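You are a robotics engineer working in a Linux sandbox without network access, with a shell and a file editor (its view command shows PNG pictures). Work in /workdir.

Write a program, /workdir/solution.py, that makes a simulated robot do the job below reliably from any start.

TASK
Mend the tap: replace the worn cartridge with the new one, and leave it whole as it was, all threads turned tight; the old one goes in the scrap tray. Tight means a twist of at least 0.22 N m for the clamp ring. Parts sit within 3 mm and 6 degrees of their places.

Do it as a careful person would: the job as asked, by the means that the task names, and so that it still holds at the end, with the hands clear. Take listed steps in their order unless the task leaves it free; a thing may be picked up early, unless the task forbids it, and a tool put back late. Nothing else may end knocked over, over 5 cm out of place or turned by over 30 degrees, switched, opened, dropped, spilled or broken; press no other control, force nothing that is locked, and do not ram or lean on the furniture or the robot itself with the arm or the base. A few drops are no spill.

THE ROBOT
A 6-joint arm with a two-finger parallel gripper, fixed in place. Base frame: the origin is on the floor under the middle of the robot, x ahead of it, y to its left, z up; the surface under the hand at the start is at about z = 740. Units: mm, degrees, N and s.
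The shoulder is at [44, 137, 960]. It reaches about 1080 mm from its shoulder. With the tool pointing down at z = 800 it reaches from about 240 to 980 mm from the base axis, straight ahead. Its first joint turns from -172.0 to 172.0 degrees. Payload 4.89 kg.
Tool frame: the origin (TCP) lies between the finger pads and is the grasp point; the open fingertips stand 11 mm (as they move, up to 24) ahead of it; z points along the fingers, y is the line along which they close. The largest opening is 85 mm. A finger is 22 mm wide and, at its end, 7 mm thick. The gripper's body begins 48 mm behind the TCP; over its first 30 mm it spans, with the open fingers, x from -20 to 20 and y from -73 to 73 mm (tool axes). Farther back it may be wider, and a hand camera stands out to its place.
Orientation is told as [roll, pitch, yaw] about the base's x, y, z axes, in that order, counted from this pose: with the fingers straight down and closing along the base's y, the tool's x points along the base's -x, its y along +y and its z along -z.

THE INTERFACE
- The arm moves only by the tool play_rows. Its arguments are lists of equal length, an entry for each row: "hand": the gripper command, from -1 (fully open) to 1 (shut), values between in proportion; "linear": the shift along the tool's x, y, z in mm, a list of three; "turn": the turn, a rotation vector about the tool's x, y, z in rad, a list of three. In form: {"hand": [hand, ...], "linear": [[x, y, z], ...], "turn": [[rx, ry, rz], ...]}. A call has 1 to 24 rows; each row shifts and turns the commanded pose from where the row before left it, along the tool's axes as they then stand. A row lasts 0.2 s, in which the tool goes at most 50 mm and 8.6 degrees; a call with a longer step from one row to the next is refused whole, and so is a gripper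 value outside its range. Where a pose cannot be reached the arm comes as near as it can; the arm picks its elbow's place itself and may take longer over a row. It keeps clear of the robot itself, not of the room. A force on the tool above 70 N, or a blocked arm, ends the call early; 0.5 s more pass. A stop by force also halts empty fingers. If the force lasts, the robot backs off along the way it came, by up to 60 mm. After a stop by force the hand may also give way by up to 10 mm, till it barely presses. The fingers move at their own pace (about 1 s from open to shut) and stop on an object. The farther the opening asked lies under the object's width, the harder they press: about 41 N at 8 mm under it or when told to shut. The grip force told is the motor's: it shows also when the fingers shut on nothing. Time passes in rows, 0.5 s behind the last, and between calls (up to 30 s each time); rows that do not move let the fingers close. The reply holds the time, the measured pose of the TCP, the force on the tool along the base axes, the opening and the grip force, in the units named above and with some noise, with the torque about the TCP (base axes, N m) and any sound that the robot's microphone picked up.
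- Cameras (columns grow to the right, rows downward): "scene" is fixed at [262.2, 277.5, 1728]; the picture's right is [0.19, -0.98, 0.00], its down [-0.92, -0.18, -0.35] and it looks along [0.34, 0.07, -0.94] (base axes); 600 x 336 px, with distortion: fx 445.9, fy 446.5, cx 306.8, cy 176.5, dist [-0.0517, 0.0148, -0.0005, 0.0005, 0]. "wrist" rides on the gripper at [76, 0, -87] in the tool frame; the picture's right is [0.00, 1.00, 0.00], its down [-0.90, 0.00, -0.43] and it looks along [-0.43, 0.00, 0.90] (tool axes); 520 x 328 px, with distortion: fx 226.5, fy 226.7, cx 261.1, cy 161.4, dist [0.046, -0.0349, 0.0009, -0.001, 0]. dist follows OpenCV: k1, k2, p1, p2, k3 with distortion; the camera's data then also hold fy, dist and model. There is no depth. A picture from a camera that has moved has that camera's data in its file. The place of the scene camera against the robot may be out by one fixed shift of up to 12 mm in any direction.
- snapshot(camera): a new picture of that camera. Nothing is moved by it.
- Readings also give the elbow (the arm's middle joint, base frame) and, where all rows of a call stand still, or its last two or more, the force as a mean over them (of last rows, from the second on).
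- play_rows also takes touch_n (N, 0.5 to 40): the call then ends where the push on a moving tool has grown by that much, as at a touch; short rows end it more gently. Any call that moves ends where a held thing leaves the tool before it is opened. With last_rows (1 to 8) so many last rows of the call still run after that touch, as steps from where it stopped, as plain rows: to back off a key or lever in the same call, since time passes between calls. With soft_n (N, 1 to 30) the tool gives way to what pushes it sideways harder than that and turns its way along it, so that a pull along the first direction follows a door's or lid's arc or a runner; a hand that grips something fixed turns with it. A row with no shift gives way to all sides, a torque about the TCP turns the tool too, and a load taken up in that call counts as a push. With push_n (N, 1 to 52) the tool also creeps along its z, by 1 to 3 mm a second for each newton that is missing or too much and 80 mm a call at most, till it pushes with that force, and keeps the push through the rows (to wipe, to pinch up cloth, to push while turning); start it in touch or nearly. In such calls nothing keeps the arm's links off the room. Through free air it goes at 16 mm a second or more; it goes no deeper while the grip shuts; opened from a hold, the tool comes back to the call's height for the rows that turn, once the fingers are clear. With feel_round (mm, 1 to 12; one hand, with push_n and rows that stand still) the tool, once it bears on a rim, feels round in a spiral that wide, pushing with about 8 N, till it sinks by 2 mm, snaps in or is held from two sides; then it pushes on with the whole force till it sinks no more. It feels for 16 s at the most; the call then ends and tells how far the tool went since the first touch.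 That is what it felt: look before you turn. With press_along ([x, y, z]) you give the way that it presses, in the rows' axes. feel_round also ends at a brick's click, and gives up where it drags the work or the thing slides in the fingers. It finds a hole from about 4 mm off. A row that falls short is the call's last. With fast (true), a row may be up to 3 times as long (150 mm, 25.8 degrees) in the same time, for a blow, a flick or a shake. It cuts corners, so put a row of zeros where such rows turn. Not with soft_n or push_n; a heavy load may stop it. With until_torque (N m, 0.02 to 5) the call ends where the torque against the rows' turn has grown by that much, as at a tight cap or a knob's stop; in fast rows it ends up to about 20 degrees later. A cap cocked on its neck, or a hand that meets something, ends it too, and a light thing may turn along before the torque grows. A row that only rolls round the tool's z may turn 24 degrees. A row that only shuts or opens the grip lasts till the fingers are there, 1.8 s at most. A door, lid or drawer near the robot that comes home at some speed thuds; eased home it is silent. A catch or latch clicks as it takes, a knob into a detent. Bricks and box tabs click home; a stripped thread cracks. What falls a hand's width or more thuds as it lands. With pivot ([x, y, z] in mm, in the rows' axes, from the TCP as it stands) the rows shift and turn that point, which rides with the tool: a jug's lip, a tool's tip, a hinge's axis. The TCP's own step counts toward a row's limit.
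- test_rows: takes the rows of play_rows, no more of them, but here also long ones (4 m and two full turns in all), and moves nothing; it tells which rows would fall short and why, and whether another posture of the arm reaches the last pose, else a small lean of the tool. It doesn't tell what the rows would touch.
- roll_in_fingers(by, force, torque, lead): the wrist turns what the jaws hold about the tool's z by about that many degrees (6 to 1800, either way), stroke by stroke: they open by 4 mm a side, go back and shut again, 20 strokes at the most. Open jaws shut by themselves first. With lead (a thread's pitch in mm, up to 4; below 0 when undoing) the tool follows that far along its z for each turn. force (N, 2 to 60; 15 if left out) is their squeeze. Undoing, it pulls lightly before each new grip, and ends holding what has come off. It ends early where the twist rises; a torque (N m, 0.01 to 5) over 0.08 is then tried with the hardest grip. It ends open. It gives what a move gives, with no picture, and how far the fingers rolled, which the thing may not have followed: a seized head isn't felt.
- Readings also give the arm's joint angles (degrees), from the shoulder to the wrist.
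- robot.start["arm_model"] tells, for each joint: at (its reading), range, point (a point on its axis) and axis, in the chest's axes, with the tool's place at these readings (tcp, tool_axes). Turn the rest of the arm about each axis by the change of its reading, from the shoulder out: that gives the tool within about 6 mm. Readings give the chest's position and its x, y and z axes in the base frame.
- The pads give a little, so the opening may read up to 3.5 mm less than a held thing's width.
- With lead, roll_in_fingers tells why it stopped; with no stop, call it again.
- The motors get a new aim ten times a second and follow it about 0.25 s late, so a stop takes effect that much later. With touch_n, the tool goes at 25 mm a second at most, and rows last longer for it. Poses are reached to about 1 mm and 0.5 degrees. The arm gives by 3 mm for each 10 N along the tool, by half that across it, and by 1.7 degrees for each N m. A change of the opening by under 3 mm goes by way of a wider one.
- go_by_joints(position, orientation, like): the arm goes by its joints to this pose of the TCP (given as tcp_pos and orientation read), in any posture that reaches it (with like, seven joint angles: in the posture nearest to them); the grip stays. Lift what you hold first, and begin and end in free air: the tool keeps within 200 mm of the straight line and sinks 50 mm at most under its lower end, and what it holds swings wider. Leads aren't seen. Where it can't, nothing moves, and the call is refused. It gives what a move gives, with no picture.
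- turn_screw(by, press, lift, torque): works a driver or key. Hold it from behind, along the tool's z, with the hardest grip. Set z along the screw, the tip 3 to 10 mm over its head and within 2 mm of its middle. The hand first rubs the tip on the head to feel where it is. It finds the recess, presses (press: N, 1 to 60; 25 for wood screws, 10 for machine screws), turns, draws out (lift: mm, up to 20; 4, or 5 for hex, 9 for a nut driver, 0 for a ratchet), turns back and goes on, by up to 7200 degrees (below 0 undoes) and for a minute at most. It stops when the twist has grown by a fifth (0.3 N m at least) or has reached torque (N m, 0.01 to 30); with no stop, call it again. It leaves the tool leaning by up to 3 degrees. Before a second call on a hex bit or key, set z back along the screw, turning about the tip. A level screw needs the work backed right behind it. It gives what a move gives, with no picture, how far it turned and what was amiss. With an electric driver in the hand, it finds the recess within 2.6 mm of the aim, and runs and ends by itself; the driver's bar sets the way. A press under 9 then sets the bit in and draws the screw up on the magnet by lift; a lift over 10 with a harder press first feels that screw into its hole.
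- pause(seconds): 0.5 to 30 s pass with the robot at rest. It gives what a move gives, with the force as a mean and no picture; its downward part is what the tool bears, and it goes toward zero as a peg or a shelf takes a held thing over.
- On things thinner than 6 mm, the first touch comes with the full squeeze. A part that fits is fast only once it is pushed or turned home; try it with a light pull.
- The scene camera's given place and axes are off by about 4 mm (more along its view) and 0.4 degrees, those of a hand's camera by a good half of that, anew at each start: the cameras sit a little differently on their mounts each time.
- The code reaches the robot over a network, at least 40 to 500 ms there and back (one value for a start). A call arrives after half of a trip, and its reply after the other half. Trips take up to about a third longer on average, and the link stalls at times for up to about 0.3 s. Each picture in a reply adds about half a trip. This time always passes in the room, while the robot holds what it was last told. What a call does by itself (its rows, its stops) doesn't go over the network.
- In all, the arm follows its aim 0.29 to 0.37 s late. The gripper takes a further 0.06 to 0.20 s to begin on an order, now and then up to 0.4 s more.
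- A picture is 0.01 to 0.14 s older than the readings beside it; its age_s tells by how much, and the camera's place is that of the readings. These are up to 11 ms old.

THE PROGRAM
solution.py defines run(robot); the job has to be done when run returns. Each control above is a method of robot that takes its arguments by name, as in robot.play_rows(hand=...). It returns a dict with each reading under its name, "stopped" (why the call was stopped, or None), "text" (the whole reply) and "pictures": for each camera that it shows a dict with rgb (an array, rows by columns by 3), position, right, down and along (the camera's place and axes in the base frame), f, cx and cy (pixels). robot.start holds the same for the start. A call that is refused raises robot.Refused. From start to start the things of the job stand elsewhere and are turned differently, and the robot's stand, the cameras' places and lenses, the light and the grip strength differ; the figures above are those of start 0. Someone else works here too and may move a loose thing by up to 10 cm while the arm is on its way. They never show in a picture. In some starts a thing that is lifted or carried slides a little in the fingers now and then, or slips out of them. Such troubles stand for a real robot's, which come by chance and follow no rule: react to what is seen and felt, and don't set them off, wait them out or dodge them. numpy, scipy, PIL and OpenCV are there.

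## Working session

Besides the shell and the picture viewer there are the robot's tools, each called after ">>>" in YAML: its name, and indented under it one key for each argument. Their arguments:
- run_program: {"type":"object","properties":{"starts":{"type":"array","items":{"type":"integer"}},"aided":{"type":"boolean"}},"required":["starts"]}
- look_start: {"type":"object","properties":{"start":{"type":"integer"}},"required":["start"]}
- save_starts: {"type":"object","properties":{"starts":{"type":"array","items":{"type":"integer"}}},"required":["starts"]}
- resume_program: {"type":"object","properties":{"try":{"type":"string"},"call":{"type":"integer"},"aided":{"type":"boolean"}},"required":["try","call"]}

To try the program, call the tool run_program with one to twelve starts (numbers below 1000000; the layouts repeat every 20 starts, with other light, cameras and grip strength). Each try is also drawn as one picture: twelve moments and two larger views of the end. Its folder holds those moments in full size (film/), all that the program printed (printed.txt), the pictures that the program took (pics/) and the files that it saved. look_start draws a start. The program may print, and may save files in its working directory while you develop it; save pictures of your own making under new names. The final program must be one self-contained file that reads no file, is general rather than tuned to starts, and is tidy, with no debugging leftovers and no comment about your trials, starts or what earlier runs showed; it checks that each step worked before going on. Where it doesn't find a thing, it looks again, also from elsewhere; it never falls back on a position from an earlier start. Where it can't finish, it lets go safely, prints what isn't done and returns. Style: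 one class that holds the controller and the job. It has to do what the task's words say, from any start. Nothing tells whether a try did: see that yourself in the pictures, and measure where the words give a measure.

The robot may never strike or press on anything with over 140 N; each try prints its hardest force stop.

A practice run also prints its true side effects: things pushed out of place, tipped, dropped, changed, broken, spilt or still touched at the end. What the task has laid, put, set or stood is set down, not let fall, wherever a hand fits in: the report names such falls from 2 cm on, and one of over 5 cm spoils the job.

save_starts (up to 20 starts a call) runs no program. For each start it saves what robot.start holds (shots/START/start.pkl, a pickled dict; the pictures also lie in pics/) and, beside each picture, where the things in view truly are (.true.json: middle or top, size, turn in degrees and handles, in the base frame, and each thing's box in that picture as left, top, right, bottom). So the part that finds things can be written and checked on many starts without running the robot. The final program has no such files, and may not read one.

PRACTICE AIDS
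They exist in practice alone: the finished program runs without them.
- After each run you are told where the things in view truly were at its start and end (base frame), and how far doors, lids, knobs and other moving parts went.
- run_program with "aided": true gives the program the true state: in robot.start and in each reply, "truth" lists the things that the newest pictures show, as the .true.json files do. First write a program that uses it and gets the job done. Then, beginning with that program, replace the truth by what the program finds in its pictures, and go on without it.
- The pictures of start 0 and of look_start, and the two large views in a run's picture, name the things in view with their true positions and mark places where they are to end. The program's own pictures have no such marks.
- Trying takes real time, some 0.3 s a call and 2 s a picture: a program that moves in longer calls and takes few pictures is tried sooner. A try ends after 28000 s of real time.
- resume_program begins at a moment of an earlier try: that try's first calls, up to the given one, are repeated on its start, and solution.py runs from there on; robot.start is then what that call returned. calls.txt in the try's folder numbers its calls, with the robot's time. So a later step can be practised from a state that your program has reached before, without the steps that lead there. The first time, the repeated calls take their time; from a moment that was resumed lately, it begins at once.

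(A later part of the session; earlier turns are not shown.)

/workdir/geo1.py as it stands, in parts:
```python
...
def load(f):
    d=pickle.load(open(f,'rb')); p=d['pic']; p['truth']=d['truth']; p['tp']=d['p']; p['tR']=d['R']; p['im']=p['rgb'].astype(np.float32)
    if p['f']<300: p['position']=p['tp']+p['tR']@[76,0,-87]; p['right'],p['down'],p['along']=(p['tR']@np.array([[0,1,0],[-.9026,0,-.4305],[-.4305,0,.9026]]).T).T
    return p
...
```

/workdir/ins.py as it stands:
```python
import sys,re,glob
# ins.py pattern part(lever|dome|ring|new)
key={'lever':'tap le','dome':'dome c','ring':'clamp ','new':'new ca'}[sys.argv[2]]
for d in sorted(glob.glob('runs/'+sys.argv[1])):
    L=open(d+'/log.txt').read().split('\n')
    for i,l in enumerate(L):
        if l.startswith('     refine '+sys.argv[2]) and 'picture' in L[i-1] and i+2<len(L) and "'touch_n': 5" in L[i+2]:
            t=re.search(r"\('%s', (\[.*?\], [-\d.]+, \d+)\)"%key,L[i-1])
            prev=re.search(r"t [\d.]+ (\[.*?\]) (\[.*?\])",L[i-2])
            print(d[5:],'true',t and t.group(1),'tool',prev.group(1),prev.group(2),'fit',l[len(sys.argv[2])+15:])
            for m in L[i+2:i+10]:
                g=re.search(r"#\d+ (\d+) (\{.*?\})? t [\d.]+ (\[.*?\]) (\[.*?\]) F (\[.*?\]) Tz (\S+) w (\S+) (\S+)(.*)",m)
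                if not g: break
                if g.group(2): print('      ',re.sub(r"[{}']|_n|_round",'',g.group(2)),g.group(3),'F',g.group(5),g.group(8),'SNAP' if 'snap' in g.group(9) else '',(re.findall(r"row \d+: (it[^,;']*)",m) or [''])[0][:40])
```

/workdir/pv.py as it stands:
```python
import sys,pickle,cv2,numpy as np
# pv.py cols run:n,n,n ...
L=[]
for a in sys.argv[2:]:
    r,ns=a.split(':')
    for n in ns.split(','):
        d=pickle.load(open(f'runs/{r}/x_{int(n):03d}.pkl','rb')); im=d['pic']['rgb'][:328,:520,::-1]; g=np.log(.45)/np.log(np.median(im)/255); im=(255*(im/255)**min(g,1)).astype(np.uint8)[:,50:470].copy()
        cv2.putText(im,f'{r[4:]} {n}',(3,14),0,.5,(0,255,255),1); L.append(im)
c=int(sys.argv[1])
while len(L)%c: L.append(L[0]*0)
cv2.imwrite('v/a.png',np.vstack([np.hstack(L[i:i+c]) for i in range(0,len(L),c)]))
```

```bash
cd /workdir; for p in new ring dome; do echo == $p; python ins.py '019_*' $p | sed -E 's/tool (\[[^]]*\]) \[[^]]*\]/\1/; s/ F \[[^]]*, ([-0-9.]+)\] [0-9.]+/ F\1/; s/it sank and bears again/sank/; s/yaw [-0-9.]+ //' | tr -s ' ' | awk '/^019/{printf "\n%s",substr($0,10);next}{printf " |%s",$0}' | cut -c1-330; done
```

```text
== new

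64 true [0.0, 0.9, 160.8], -88.0, 0 [ -0.3 1.3 190.9] fit 0.74 [ 1.1 1.6 125.7] tilt 1 px 1.1 | touch: 5 [ -0.2 0.3 152.2] F-0.3  | push: 8 [ 0.2 0.6 137. ] F0.7  | push: 12, feel: 5 [ -4.2 -0.8 131.2] F7.7  | push: 18 [ -4.1 -0.4 130.9] F18.1 
65 true [1.5, 0.1, 159.2], -175.0, 0 [ -0. -0.2 188.8] fit 0.77 [ 2.6 -0.1 124.9] tilt 1 px 1.4 | touch: 5 [ -0.2 -0.2 151.5] F-0.5  | push: 8 [ -0.4 -0.2 134.3] F-0.8  | push: 12, feel: 5 [ -2.4 -1.3 130.5] F-0.4 sank | push: 18 [ -1. -0.6 129.6] F16.4 
66 true [1.2, -0.9, 160.1], -178.0, 0 [ 0.8 -0.6 189.1] fit 0.77 [ 2.5 -1.3 125.1] tilt 1 px 0.5 | touch: 5 [ -0.4 0.5 129.2] F0.3  | push: 8 [ -0.4 0.5 129.2] F6.0  | push: 18 [ -0.3 0.6 129.1] F15.9 
67 true [2.0, 0.9, 160.5], -177.0, 0 [ -0.3 0.6 189.9] fit 0.74 [ 3.3 0.8 121.6] tilt 4 px 3.2 | touch: 5 [ -1. -0.3 151.5] F-1.1  | push: 8 [ -0.9 -0.7 136.9] F0.6  | push: 12, feel: 5 [ -2.6 -0. 129.8] F7.6  | push: 18 [ -2.5 -0. 129.7] F17.3 
68 true [1.3, -0.8, 159.0], -37.0, 0 [ 0.5 -0.3 189.7] fit 0.77 [ 2. -0. 125.8] tilt 1 px 0.9 | touch: 5 [ -0.3 -0.2 130.5] F0.5  | push: 8 [ -0.2 -0.1 130.5] F6.1  | push: 18 [ 0.4 0. 130.2] F16.7 
69 true [1.4, 0.4, 160.9], 21.0, 0 [ 0.1 -0. 190. ] fit 0.78 [ 2.7 -0.4 127. ] tilt 1 px 1.5 | touch: 5 [ -0.1 0.7 151.1] F-0.5  | push: 8 [ -0.3 0.3 134.2] F0.2  | push: 12, feel: 5 [ -1.2 0.9 128.9] F7.3  | push: 18 [ -1. 0.5 128.8] F16.2 
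70 true [2.3, 0.8, 161.8], 63.0, 0 [ 1.4 1. 189.2] fit 0.74 [ 3.9 0.9 126.4] tilt 1 px 2.0 | touch: 5 [ -0.2 -0.1 150.5] F-0.6  | push: 8 [ -0.3 0.1 135.4] F-1.1  | push: 12, feel: 5 [ -1.9 -0.3 128.3] F7.0  | push: 18 [ -1.8 -0.3 128.1] F15.8 
71 true [3.1, -0.0, 160.7], 109.0, 1 [ 0.7 0.4 190. ] fit 0.78 [ 3.9 -0.1 125.9] tilt 1 px 2.9 | touch: 5 [ -0.8 0.4 130.3] F0.8  | push: 8 [ -0.7 0.6 130.3] F7.8  | push: 18 [ -0.8 0.5 130.1] F17.0 
72 true [1.0, -0.3, 160.3], 27.0, 0 [ -0.1 0.3 189.4] fit 0.72 [ 1.9 0.2 124.9] tilt 1 px 1.4 | touch: 5 [ -0.2 0.3 130.8] F0.8  | push: 8 [ -0.2 0.2 130.7] F7.2  | push: 18 [ -0.2 -0. 130.7] F16.1 
73 true [2.1, 0.1, 158.9], -79.0, 0 [ 1.6 0.2 189.9] fit 0.78 [ 3.3 0.5 124.5] tilt 1 px 1.2 | touch: 5 [ 0.2 0.2 151.7] F-0.4  | push: 8 [ 0.1 0.3 136.3] F-0.3  | push: 12, feel: 5 [ -1.4 -0.9 130.7] F1.1 sank | push: 18 [ -1. -0.5 130.2] F16.0 
74 true [2.2, -1.0, 161.8], 0.0, 0 [ -0.1 -1.2 190.3] fit 0.76 [ 3.3 -0.8 126. ] tilt 1 px 2.8 | touch: 5 [ -0.4 0.2 150.9] F-0.8  | push: 8 [ -0.8 0.3 135.2] F-0.1  | push: 12, feel: 5 [ -3.6 -0.5 129.5] F1.1 sank | push: 18 [ -2.4 -0.2 128.9] F16.4 
75 true [1.2, -0.1, 160.1], -148.0, 0 [ 0.4 -0.7 190.1] fit 0.77 [ 2.8 -0.2 126. ] tilt 1 px 1.4 | touch: 5 [ -0.5 -0.6 151.5] F-0.6  | push: 8 [ -0.5 -0.4 139.6] F0.5  | push: 12, feel: 5 [ -1.5 0.5 129.8] F6.1  | push: 18 [ -1.3 0.5 129.7] F18.1 
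== ring

64 true [-2.0, -0.1, 171.8], -35.0, 0 [ 0.9 0. 189.2] fit 0.81 [ -3.2 0.1 158.9] tilt 3 px 2.4 | touch: 5 [ -0.1 0. 125.7] F-0.6  | push: 8 [ 0.1 0. 124.3] F7.8  | push: 12, feel: 5 [ 1.8 -0.1 117.1] F1.1 sank
65 true [-2.0, 0.8, 176.2], 70.0, 0 [ -1.5 0.2 189.5] fit 0.75 [ -3. 0.6 165.2] tilt 3 px 0.7 | touch: 5 [ 0.6 -0.1 112.6] F0.7  | push: 8 [ 0.6 -0.1 112.6] F6.1  | until_torque: 0.3 [ 0.4 0.4 111.3] F9.2 
66 true [-1.8, -0.9, 177.1], 2.0, 0 [ -0.6 -0.7 189. ] fit 0.77 [ -3.3 -0.6 164.6] tilt 3 px 2.3 | touch: 5 [ 0.7 0.3 111.2] F-1.3  | push: 8 [ 0.6 0.2 111.3] F6.2  | until_torque: 0.3 [ 0.4 0.4 109.8] F6.7 
67 true [-2.0, 0.9, 178.5], 27.0, 0 [ 0.4 0.5 190.4] fit 0.78 [ -2.5 1. 166.5] tilt 3 px 3.8 | touch: 5 [ 0.5 0.3 119.6] F-1.5  | push: 8 [ 0.4 0.6 114.5] F8.1  | until_torque: 0.3 [ 1.3 1.5 112.1] F5.9 
68 true [-2.7, 0.2, 177.0], 2.0, 0 [ -0.5 0. 189.9] fit 0.81 [ -3.5 0.3 165.9] tilt 4 px 3.1 | touch: 5 [ -1.2 0.2 117.8] F-0.9  | push: 8 [ -0.5 0.1 116.9] F5.3  | push: 12, feel: 5 [ 0.6 0. 108.2] F2.3 sank | until_torque: 0.3 [ 0.4 0.1 106.9] F0.7 
69 true [-1.6, 0.4, 175.9], 30.0, 0 [ 0.3 0.5 189.3] fit 0.78 [ -2.8 1.1 164.9] tilt 4 px 2.9 | touch: 5 [ 0.4 0.7 118.5] F0.1  | push: 8 [ 0.5 0.7 117.2] F7.9  | push: 12, feel: 5 [ 0.6 0.4 110.9] F0.4 sank | until_torque: 0.3 [ 0.7 -0. 111.2] F4.3 
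70 true [-2.7, -0.2, 176.8], 31.0, 0 [ 0.6 -0.1 189. ] fit 0.80 [ -4.1 -0.1 164.5] tilt 3 px 5.1 | touch: 5 [ -0.4 -0.4 121.4] F-1.2  | push: 8 [ -0.8 0.3 121.1] F6.9  | push: 12, feel: 5 [ 2.8 -0.1 111.9] F1.1 sank | until_torque: 0.3 [ 1.4 2. 110.7] F-0.2 
71 true [-0.9, -0.0, 175.7], 25.0, 0 [ -0.1 0.1 189.4] fit 0.79 [ -1.7 0.4 163.6] tilt 3 px 0.8 | touch: 5 [ 0.6 -0.1 113.3] F-1.1  | push: 8 [ 0.6 -0. 113.3] F5.4  | until_torque: 0.3 [ 0.4 0.4 111.9] F7.0 
72 true [-0.9, 1.8, 178.3], 114.0, 0 [ 0.1 -0. 189.4] fit 0.82 [ -1.4 2.8 165.3] tilt 3 px 3.5 | touch: 5 [ 0.6 -0.7 111.8] F-1.4  | push: 8 [ 0.6 -0.7 111.9] F5.8  | until_torque: 0.3 [ 0.9 0.1 110.6] F9.3 
73 true [-1.9, 0.2, 176.9], 34.0, 0 [ -1.3 0.5 189.7] fit 0.77 [ -2.4 0.8 166. ] tilt 3 px 0.8 | touch: 5 [ 0.4 0.2 111.9] F0.1  | push: 8 [ 0.4 0.2 112. ] F7.4  | until_torque: 0.3 [ 0.1 0.5 110.8] F5.5 
74 true [-0.8, -1.0, 176.8], 4.0, 0 [ 0.6 -0.9 188.1] fit 0.85 [ -1.3 -0.4 164.9] tilt 3 px 2.7 | touch: 5 [ 0.8 -0.2 111.8] F-0.1  | push: 8 [ 0.7 -0.2 111.8] F7.5  | until_torque: 0.3 [ 0.6 0.6 110.4] F7.7 
75 true [-0.8, -0.1, 179.1], 1.0, 0 [ 0.5 -0.1 189.6] fit 0.78 [ -2.3 0.1 166.3] tilt 3 px 3.7 | touch: 5 [ -0.1 -0.3 120.1] F-0.4  | push: 8 [ 0.5 -0.2 119.1] F7.3  | push: 12, feel: 5 [ 2.7 -0.1 110.9] F1.3 sank | until_torque: 0.3 [ 1. 0.7 109.1] F-4.0 
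== dome

65 true [-1.3, 0.1, 173.2], -11.0, 0 [ -0.5 0. 190.4] fit 0.73 [ -1.8 0.2 159.1] tilt 1 px 6.5 | touch: 5 [ 0.1 0.1 113.1] F0.8 SNAP  | push: 8 [ 0.1 0.1 113.1] F9.1  | push: 12, feel: 5 [ 0.3 0. 112.3] F-0.3 sank | push: 18 [ 1. 0. 108.6] F13.0 
66 true [1.2, 0.1, 178.1], -53.0, 0 [ 0.3 0.4 189.6] fit 0.73 [ -0.2 0.7 164.4] tilt 1 px 1.5 | touch: 5 [ -0.5 0.2 106.4] F3.2 SNAP  | push: 8 [ -0.6 0.1 106.3] F7.9  | push: 18 [ -0.1 0.2 103.6] F16.0 
67 true [1.0, -0.1, 178.5], -60.0, 0 [ 1.4 -0.2 189.1] fit 0.71 [ -0.2 -0.3 162.5] tilt 5 px 0.4 | touch: 5 [ 0.6 -0. 106.2] F-1.7 SNAP  | push: 8 [ 0.6 -0. 106.3] F7.6  | push: 18 [ 0.8 -0.1 105.6] F16.1 
68 true [1.3, 0.2, 177.0], -124.0, 0 [ 0.7 -0.1 189.2] fit 0.69 [ 0. -0.6 163.9] tilt 1 px 1.3 | touch: 5 [ 0.1 0. 105.9] F-4.7 SNAP  | push: 8 [ 0.1 0. 105.9] F7.1  | push: 18 [ 0.1 0. 105.7] F16.8 
69 true [-0.6, 0.4, 178.9], -120.0, 0 [ -0.2 0.2 190.7] fit 0.70 [ -2.5 -0. 165.4] tilt 5 px 1.1 | touch: 5 [ 0.6 0.3 106.6] F4.3 SNAP  | push: 8 [ 0.5 0.3 106.7] F7.9  | push: 18 [ 0.6 0.3 103.3] F13.7 
70 true [0.3, -1.2, 179.8], -120.0, 0 [ 0.3 -1.4 191. ] fit 0.70 [ -0.4 -1.6 163.4] tilt 4 px 0.3 | touch: 5 [ -0. 0.2 107.6] F-0.9 SNAP  | push: 8 [ -0. 0.2 107.9] F7.6  | push: 18 [ 0.2 0.2 107.3] F18.0 
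71 true [0.1, -0.0, 180.7], -60.0, 0 [ 0.3 -0.5 191.3] fit 0.70 [ -1. -0. 166.2] tilt 1 px 0.4 | touch: 5 [ 0.3 -0.2 106.3] F-1.8 SNAP  | push: 8 [ 0.3 -0.2 106.4] F7.2  | push: 18 [ 0. -0.2 101.1] F11.6 
72 true [0.0, -0.2, 179.3], -93.0, 0 [ -0.5 0.2 190. ] fit 0.69 [ -2. -0. 163.1] tilt 6 px 1.0 | touch: 5 [ -0.6 0.1 107.5] F0.6 SNAP  | push: 8 [ -0.6 0.1 107.6] F6.1  | push: 18 [ -0.7 -0. 107.3] F14.4 
73 true [-0.9, 0.2, 179.9], -90.0, 0 [ 0.1 0.2 190.5] fit 0.71 [ -1.2 0.3 166.4] tilt 1 px 1.0 | touch: 5 [ 0.6 0. 112.6] F1.6  | push: 8 [ 0.6 -0.2 106.9] F3.6  | push: 18 [ 0.5 0. 105.2] F18.0 SNAP 
74 true [0.2, -1.0, 180.8], -150.0, 1 [ -0.4 -0.6 190.7] fit 0.71 [ -1.9 -0.2 165.1] tilt 3 px 1.2 | touch: 5 [ -0.1 0. 105.9] F-0.6 SNAP  | push: 8 [ -0.1 0. 106. ] F8.0  | push: 18 [ 0.1 0.2 104.9] F14.6 
75 true [0.2, -0.1, 180.1], -60.0, 0 [ 0.2 0.5 189.8] fit 0.70 [ -0.4 0.6 164.9] tilt 0 px 1.5 | touch: 5 [ -0. -0. 106.9] F-1.4 SNAP  | push: 8 [ 0.1 -0. 106.9] F8.4  | push: 18 [ 0.1 -0. 106.8] F15.7 
```

```bash
cd /workdir; sed -n '/#298 /,$p' runs/019_start64/log.txt | grep -vE '^ +(File|raise|self\.|steps|return|\^|~|if |for |view|fit|tilt|f =|v,|log|try|hover|i =)|^Traceback|^$' | sed -E "s/\['stops so far.*//; s/\[\('new ca.*\('clamp ', ([^)]*)\).*/\1/; s/\[\('clamp ', ([^)]*)\).*/\1/" | grep -v "refine ring 2" | cut -c1-150 | head -30; python pv.py 3 019_start64:51,52,53; grep -B3 -A1 -h "not where it was seen\.$" runs/019_start{71,75}/log.txt | cut -c1-250 | grep refine;  grep -h -B4 "new cartridge is not where it was seen\.$" runs/019_start64/log.txt | cut -c1-250 
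```

```text
      #298 5  t 481.4 [-226.4  108.9   50.3] [-0.2, 60.1, 131.7] F [-0.2, 0.1, -0.2] Tz 0.02 w 65.2 0.0 
  locate ring
   inspect ring other 0.00 [-198.5   78.9   23.9] yaw 38.2 tilt 90
      #300 7  t 483.6 [-225.7  109.5  190.1] [-0.3, 60.1, 131.7] F [-0.5, 0.3, -0.2] Tz -0.05 w 65.2 0.1 
      #301 19  t 488.1 [-198.2   78.8  189.9] [0.1, 0.2, -0.2] F [0.1, -0.3, -1.0] Tz -0.03 w 65.2 0.2 
      #302 picture 51 wrist [-187.8, 73.3, 24.8], 42.0, 90
     search ring lying 0.86 [-195.9   82.3   24.3] yaw -57.3 tilt 90 | upright 0.44 [-182.6   71.4    0. ] yaw -0.1 tilt 0 | over 0.39 [-185.9   73.1 
      #304 14  t 492.6 [-195.6   82.9  189.1] [0.1, 0.0, 110.1] F [-0.3, 0.1, 0.1] Tz 0.02 w 65.2 0.0 
      #305 picture 52 wrist [-187.8, 73.3, 24.8], 42.0, 90
     search ring lying 0.82 [-179.6   64.    24.3] yaw 161.0 tilt 90 | upright 0.48 [-191.2   76.6    0. ] yaw -0.1 tilt 0 | over 0.41 [-191.6   76.1 
   -> lying 0.83 [-195.8   82.2   24.3] yaw -57.3 tilt 90
  located ring lying 0.83 [-195.8   82.2   24.3] yaw -57.3 tilt 90
    choose 1 of 5 room 21
      #307 3  t 496.5 [-184.6   69.1  189.8] [0.1, -0.1, 131.8] F [0.1, -0.6, 0.1] Tz 0.0 w 65.2 0.0 
      #308 6  t 498.4 [-185.5   68.9   80.1] [0.2, 0.0, 131.8] F [-0.3, 0.6, 0.1] Tz -0.01 w 65.2 0.0 
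      #309 picture 53 wrist [-187.8, 73.3, 24.8], 42.0, 90
     refine ring 1  0.75 [-195.6   82.1   24.3] yaw -57.3 tilt 90 px 0.4
      #310 10 {'touch_n': 7} t 501.4 [-183.6   68.7   34. ] [0.1, 0.0, 131.8] F [0.2, -0.6, 0.4] Tz 0.01 w 65.2 0.0 
      #311 1  t 503.4 [-183.6   68.7   34.1] [0.1, 0.0, 131.8] F [-0.7, -0.7, 0.3] Tz 0.0 w 48.7 10.7 
      #312 5  t 505.1 [-184.4   68.9   59.4] [0.1, 0.0, 131.8] F [0.7, -0.5, -0.8] Tz 0.01 w 48.7 10.6 
      #313 8  t 507.4 [-184.7   69.9  189.1] [-0.1, 0.0, 131.7] F [-0.1, 0.3, -0.1] Tz 0.0 w 48.7 10.9 
      #314 picture 54 wrist [-188.8, 74.3, 179.8], 42.0, 90
    choose 0 of 150 room 40
      #316 17  t 512.2 [-181.    59.7  190.2] [0.2, -0.1, 0.0] F [-0.6, -0.2, -0.6] Tz 0.02 w 48.7 11.1 
      #317 7  t 514.4 [-180.3   60.4   78.2] [0.1, -0.1, 0.1] F [-0.1, -0.7, -0.5] Tz 0.01 w 48.7 10.4 
      #318 19 {'touch_n': 4} t 517.7 [-180.4   60.3   33.3] [0.1, -0.1, 0.1] F [0.5, -0.6, -0.8] Tz -0.01 w 48.2 9.9 
      #319 1  t 518.6 [-180.3   60.5   33.6] [0.1, -0.1, 0.1] F [-0.3, 0.1, -0.5] Tz -0.02 w 48.2 10.4 
      #320 1  t 519.9 [-180.3   60.5   33.6] [0.1, -0.1, 0.1] F [0.0, 1.1, 0.4] Tz -0.02 w 63.8 0.1 
      #321 6  t 521.8 [-179.3   60.6   77.5] [0.1, -0.1, 0.1] F [-0.5, 0.8, 1.0] Tz -0.03 w 63.8 0.1 
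  locate ring
     refine ring 1  0.02 [-144.2  -40.4    0. ] yaw 30.3 tilt 0 px 27.2
     refine new 1  0.01 [  28.6 -169.6    0. ] yaw 0.0 tilt 0 px 6.5
      #142 14  t 226.4 [   5.  -171.5  189.6] [0.1, -0.2, -0.2] F [-0.2, 1.0, -0.3] Tz 0.0 w 40.2 0.0 
      #143 5  t 228.1 [   5.1 -171.4  108.4] [0.1, -0.2, -0.1] F [0.0, 0.7, 1.4] Tz 0.0 w 40.2 0.0 
      #144 picture 22 wrist [('new ca', [58.8, -154.2, 32.8], -88.0, 0), ('dome c', [-80.2, -139.9, 15.8], -90.0, 0), ('tap le', [-169.1, -76.8, 12.8], -60.0, 0), ('worn c', [14.5, -309.1, 36.8], -90.0, 0)]
     refine new 1  0.02 [   6.7 -174.5    0. ] yaw -3.2 tilt 0 px 4.4
>>>> Trying to fit the new cartridge: the new cartridge is not where it was seen.
```

View /workdir/v/a.png

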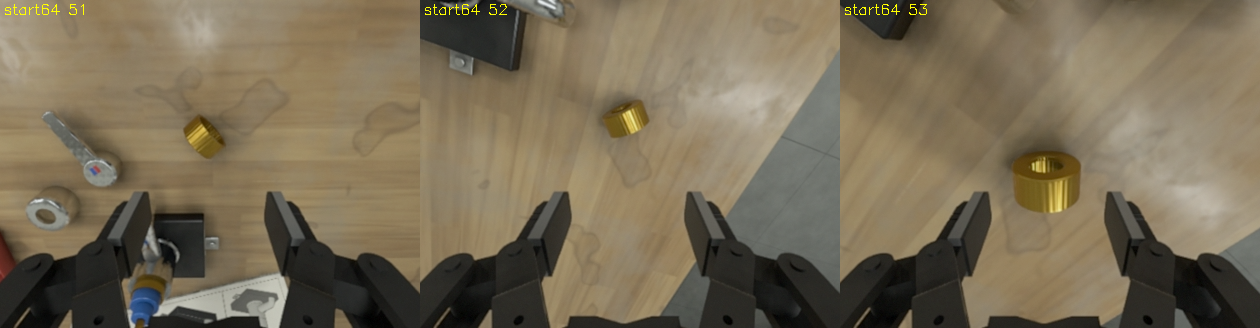

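```bash
cd /workdir; sed -n '/#321 /,$p' runs/019_start64/log.txt | grep -E "picture|located|refine ring 1|choose|>>>" | sed -E "s/\['stops so far.*//; s/\[\('new ca.*\('clamp ', ([^)]*)\).*/\1/; s/\[\('clamp ', ([^)]*)\).*/\1/" | cut -c1-120 | head -30; python pv.py 3 019_start64:57,60,63
```

```text
      #325 picture 55 wrist [-173.9, 59.2, 24.8], -90.0, 90
      #328 picture 56 wrist [-173.9, 59.2, 24.8], -90.0, 90
  located ring lying 0.82 [-186.1   58.3   24.3] yaw -0.0 tilt 90
    choose 1 of 5 room 20
      #332 picture 57 wrist [-173.9, 59.2, 24.8], -90.0, 90
     refine ring 1  0.61 [-186.    58.6   24.3] yaw -0.0 tilt 90 px 0.5
>>>> Trying to fit the clamp ring: the clamp ring is not where it was seen.
      #339 picture 58 wrist [-173.9, 59.2, 24.8], -90.0, 90
      #342 picture 59 wrist [-173.9, 59.2, 24.8], -90.0, 90
  located ring lying 0.82 [-186.1   58.1   24.3] yaw 0.5 tilt 90
    choose 1 of 5 room 20
      #346 picture 60 wrist [-173.9, 59.2, 24.8], -90.0, 90
     refine ring 1  0.61 [-186.1   58.6   24.3] yaw 0.5 tilt 90 px 0.7
>>>> Trying to fit the clamp ring: the clamp ring is not where it was seen.
      #353 picture 61 wrist [-173.9, 59.2, 24.8], -90.0, 90
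      #356 picture 62 wrist [-173.9, 59.2, 24.8], -90.0, 90
  located ring lying 0.82 [-185.9   58.1   24.3] yaw 0.4 tilt 90
    choose 1 of 5 room 20
      #360 picture 63 wrist [-173.9, 59.2, 24.8], -90.0, 90
     refine ring 1  0.60 [-186.    58.4   24.3] yaw 0.4 tilt 90 px 0.3
>>>> Trying to fit the clamp ring: the clamp ring is not where it was seen.
      #367 picture 64 wrist [-173.9, 59.2, 24.8], -90.0, 90
      #370 picture 65 wrist [-173.9, 59.2, 24.8], -90.0, 90
  located ring lying 0.83 [-186.3   58.1   24.3] yaw 0.5 tilt 90
    choose 1 of 5 room 20
      #374 picture 66 wrist [-173.9, 59.2, 24.8], -90.0, 90
     refine ring 1  0.61 [-186.2   58.5   24.3] yaw 0.5 tilt 90 px 0.5
>>>> Trying to fit the clamp ring: the clamp ring is not where it was seen.
>>>> Not done: fit the clamp ring; fit the dome cover; fit the lever.
end t 617.0 cpu 59 calls 379 pictures 66
```

View /workdir/v/a.png

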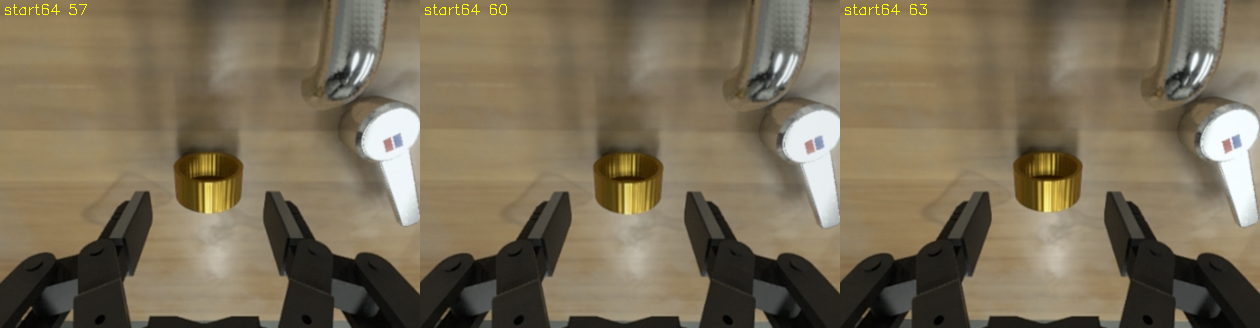

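```bash
cd /workdir; for d in runs/017_* runs/019_*; do grep -B2 -A60 "^>>>> .*slipped" $d/log.txt | grep -E -B1 "^>>>> .*slipped|^  located" | grep -vE "^--|  ->|confirm|on_tap" | sed -E "s/ F \[.*Tz \S+//; s/; the comm.*//; s/'stops so far[^']*',//" | cut -c1-150 | sed "s/^/${d:9} /" | head -6; grep -B2 "^>>>> .*slipped" $d/log.txt | grep -v ">>>" | sed -E "s/ F \[.*//" | cut -c1-90 | sed -n '1p;4p' ; done
```

```text
start2       #60 5  t 90.7 [ -0.   -0.3 189.9] [-0.2, -0.1, -0.3] w 52.1 0.2 ['stopped in row 5: the held thing left the tool']
start2 >>>> Trying to take off the dome cover: the dome cover slipped out of the fingers.
start2   located dome fitted 0.72 [ 0.  0. 80.] yaw 0.0 tilt 0
start2   located dome upright 0.80 [-101.  -100.4    0. ] yaw 30.0 tilt 0
start2   locate ring
start2   located ring fitted 0.00 [ 0.  0. 84.] yaw 0.0 tilt 0
      #59 6  t 88.6 [  0.4  -0.2 143.8] [-0.3, 0.0, -0.3]
start3       #46 8  t 60.8 [-139.5  -60.7   67.8] [0.2, 0.1, 30.1] w 38.0 0.1 ['stopped in row 8: the held thing left the tool']
start3 >>>> Trying to take off the lever: the lever slipped out of the fingers.
      #45 9  t 58.0 [-140.5  -60.   189.4] [0.2, 0.1, 30.1]
start64       #254 8  t 416.2 [-161.3   20.3  189.6] [-0.3, 0.2, 29.9] w 45.4 0.1 ['heard: thud',  'stopped in row 8: the held thing left the tool']
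start64 >>>> Trying to fit the clamp ring: the clamp ring slipped out of the fingers.
      #253 5  t 413.6 [-160.3   19.4   48.7] [0.1, 0.0, 29.9]
start65       #42 6  t 64.2 [  0.1   0.5 179.3] [-0.1, -0.2, 45.5] w 38.1 0.1 ['stopped in row 6: the held thing left the tool']
start65 >>>> Trying to take off the lever: the lever slipped out of the fingers.
      #41 1  t 61.9 [  0.5   0.5 149.7] [-0.2, -0.3, 45.4]
start66       #122 6  t 208.4 [ -0.2   0.6 165.8] [-0.1, -0.2, 0.0] w 20.1 0.1 ['stopped in row 6: the held thing left the tool']
start66 >>>> Trying to put the worn cartridge in the scrap tray: the worn cartridge slipped out of the fingers.
start66   located worn fitted 0.61 [-0.   0.  67.2] yaw -0.0 tilt 0
start66   located tray upright 0.72 [ 150.4 -192.3    0. ] yaw 51.9 tilt 0
start66   located new upright 0.75 [158.2  13.4   0. ] yaw 0.3 tilt 0
start66       #232 8  t 410.1 [ -40.6 -140.8  189.9] [0.1, 0.1, -0.4] w 51.8 0.1 ['heard: thud', 'stopped in row 8: the held thing left the tool']
      #121 1  t 206.4 [  0.3  -0.4 135.6] [-0.1, -0.2, 0.0]
      #231 5  t 407.4 [ -40.8 -140.1   52.5] [-0.1, -0.2, -0.4]
start68       #101 5  t 194.0 [  0.4  -0.3 190.4] [0.0, -0.1, 177.8] w 45.0 0.0 ['stopped in row 5: the held thing left the tool']
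start68 >>>> Trying to take off the clamp ring: the clamp ring slipped out of the fingers.
start68   located ring fitted 0.71 [ 0.  0. 90.] yaw -0.0 tilt 0
start68   located ring upright 0.92 [-101.5 -139.2    0. ] yaw -30.1 tilt 0
start68   locate worn
start68   located worn fitted 0.00 [ 0.  0. 68.] yaw -0.0 tilt 0
      #100 6  t 191.6 [  0.1  -0.4 149.8] [0.0, -0.1, 177.8]
start72       #219 5  t 443.3 [-120.5  -80.7   51.8] [0.0, 0.0, 31.2] w 52.0 0.1 ['stopped in row 5: the held thing left the tool']
start72 >>>> Trying to fit the dome cover: the dome cover slipped out of the fingers.
      #218 1  t 440.7 [-121.2  -80.5   26.7] [0.0, 0.0, 30.7]
start73       #100 6  t 167.2 [ -0.1  -1.3 149.1] [-0.2, 0.1, 174.5] w 45.7 0.1 ['stopped in row 6: the held thing left the tool']
start73 >>>> Trying to take off the clamp ring: the clamp ring slipped out of the fingers.
start73   located ring fitted 0.71 [15.1  0.5 82.6] yaw -0.6 tilt 29
start73   located ring upright 0.92 [  18.6 -159.7    0. ] yaw 0.1 tilt 0
start73   locate worn
start73   located worn fitted 0.00 [ 0.  0. 68.] yaw 0.0 tilt 0
      #99 1  t 164.8 [  0.5  -0.4 118.6] [-0.2, 0.0, 174.5]
```

```bash
cd /workdir; cat > z1.py <<'E'
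import pickle,glob,cv2,numpy as np
L=[]
for r in ['019_start68','019_start72','019_start70','019_start69']:
    for f in sorted(glob.glob(f'runs/{r}/x_*.pkl')):
        d=pickle.load(open(f,'rb'))
        if d['held']=='new':
            im=d['pic']['rgb'][70:250,200:320,::-1]; L.append(cv2.resize(im,None,fx=2.6,fy=2.6,interpolation=cv2.INTER_CUBIC)); break
cv2.imwrite('v/a.png',np.hstack(L))
E
python z1.py; grep -h -B3 "^>>>> .*cartridge slipped" runs/018_*/log.txt | grep -v picture | sed -E "s/ F \[.*Tz \S+//" | cut -c1-150 | tail -24; grep -E "inspect lever|  -> |picture.*scene" runs/018_start11/log.txt | cut -c1-100 | tail -12
```

```text
--
      #164 7  t 270.6 [158.7  11.5 189.5] [-0.1, 0.1, 0.4] w 24.0 16.1 
      INJECTED DROP new
      #165 9  t 273.2 [ -0.2   0.5 190.1] [0.0, -0.1, 0.3] w 37.9 0.1 ['heard: thud']
>>>> Trying to fit the new cartridge: the new cartridge slipped out of the fingers.
--
      #199 1  t 317.2 [94.6 43.2 27.7] [0.1, 0.0, 26.1] w 34.8 19.4 
      #200 5  t 318.9 [95.8 42.8 53.1] [0.1, 0.0, 26.1] w 34.8 19.2 
      #201 8  t 322.1 [ 95.1  42.9 189.6] [0.1, -0.1, 26.1] w 30.5 0.0 ['heard: thud', 'stopped in row 8: the held thing left the tool']
>>>> Trying to fit the new cartridge: the new cartridge slipped out of the fingers.
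--
      #282 1  t 451.4 [ 34.5 140.5  26. ] [-0.3, -29.9, 1.7] w 34.5 15.7 
      #283 5  t 453.1 [ 34.3 140.6  51.1] [-0.3, -29.9, 1.7] w 34.5 15.6 
      #284 8  t 455.7 [ 34.4 139.9 189.5] [-0.3, -30.0, 1.2] w 30.9 0.0 ['heard: thud', 'stopped in row 8: the held thing left the tool']
>>>> Trying to fit the new cartridge: the new cartridge slipped out of the fingers.
--
    choose 0 of 86 room 40
      #322 15  t 510.2 [ 19.9 156.2 192.3] [-0.1, -30.2, 50.5] w 31.0 0.0 ['heard: thud', 'stopped in row 8: the held thing left the tool']
>>>> Trying to fit the new cartridge: the new cartridge slipped out of the fingers.
--
      #195 7  t 358.5 [-88.9 -63.8 189.2] [0.0, 0.0, 59.7] w 24.1 12.1 
      INJECTED DROP new
      #196 10  t 361.4 [ -0.7   0.3 189.6] [-0.3, 0.1, -0.1] w 37.9 0.2 ['heard: thud']
>>>> Trying to fit the new cartridge: the new cartridge slipped out of the fingers.
   -> lying 0.58 [ -77.9 -140.9   28. ] yaw 164.1 tilt 90
   -> upright 0.81 [-136.3 -173.2    0. ] yaw 5.2 tilt 0
   inspect lever lying 0.50 [321.3  20.3  41. ] yaw -101.9 tilt 90
   -> lying 0.50 [292.6  27.4  41. ] yaw 73.1 tilt 90
   inspect lever lying 0.50 [292.6  27.4  41. ] yaw 73.1 tilt 90
   -> lying 0.52 [266.2 -18.4  41. ] yaw -109.3 tilt 90
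   inspect lever lying 0.52 [266.2 -18.4  41. ] yaw -109.3 tilt 90
   -> lying 0.62 [235.4  21.5  41. ] yaw 72.7 tilt 90
   inspect lever lying 0.62 [235.4  21.5  41. ] yaw 72.7 tilt 90
   -> lying 0.56 [250.5  15.9  24.3] yaw 71.3 tilt 76
   inspect lever lying 0.56 [250.5  15.9  24.3] yaw 71.3 tilt 76
   inspect lever lying 0.77 [ 519.9 -221.    37. ] yaw 162.7 tilt 90
```

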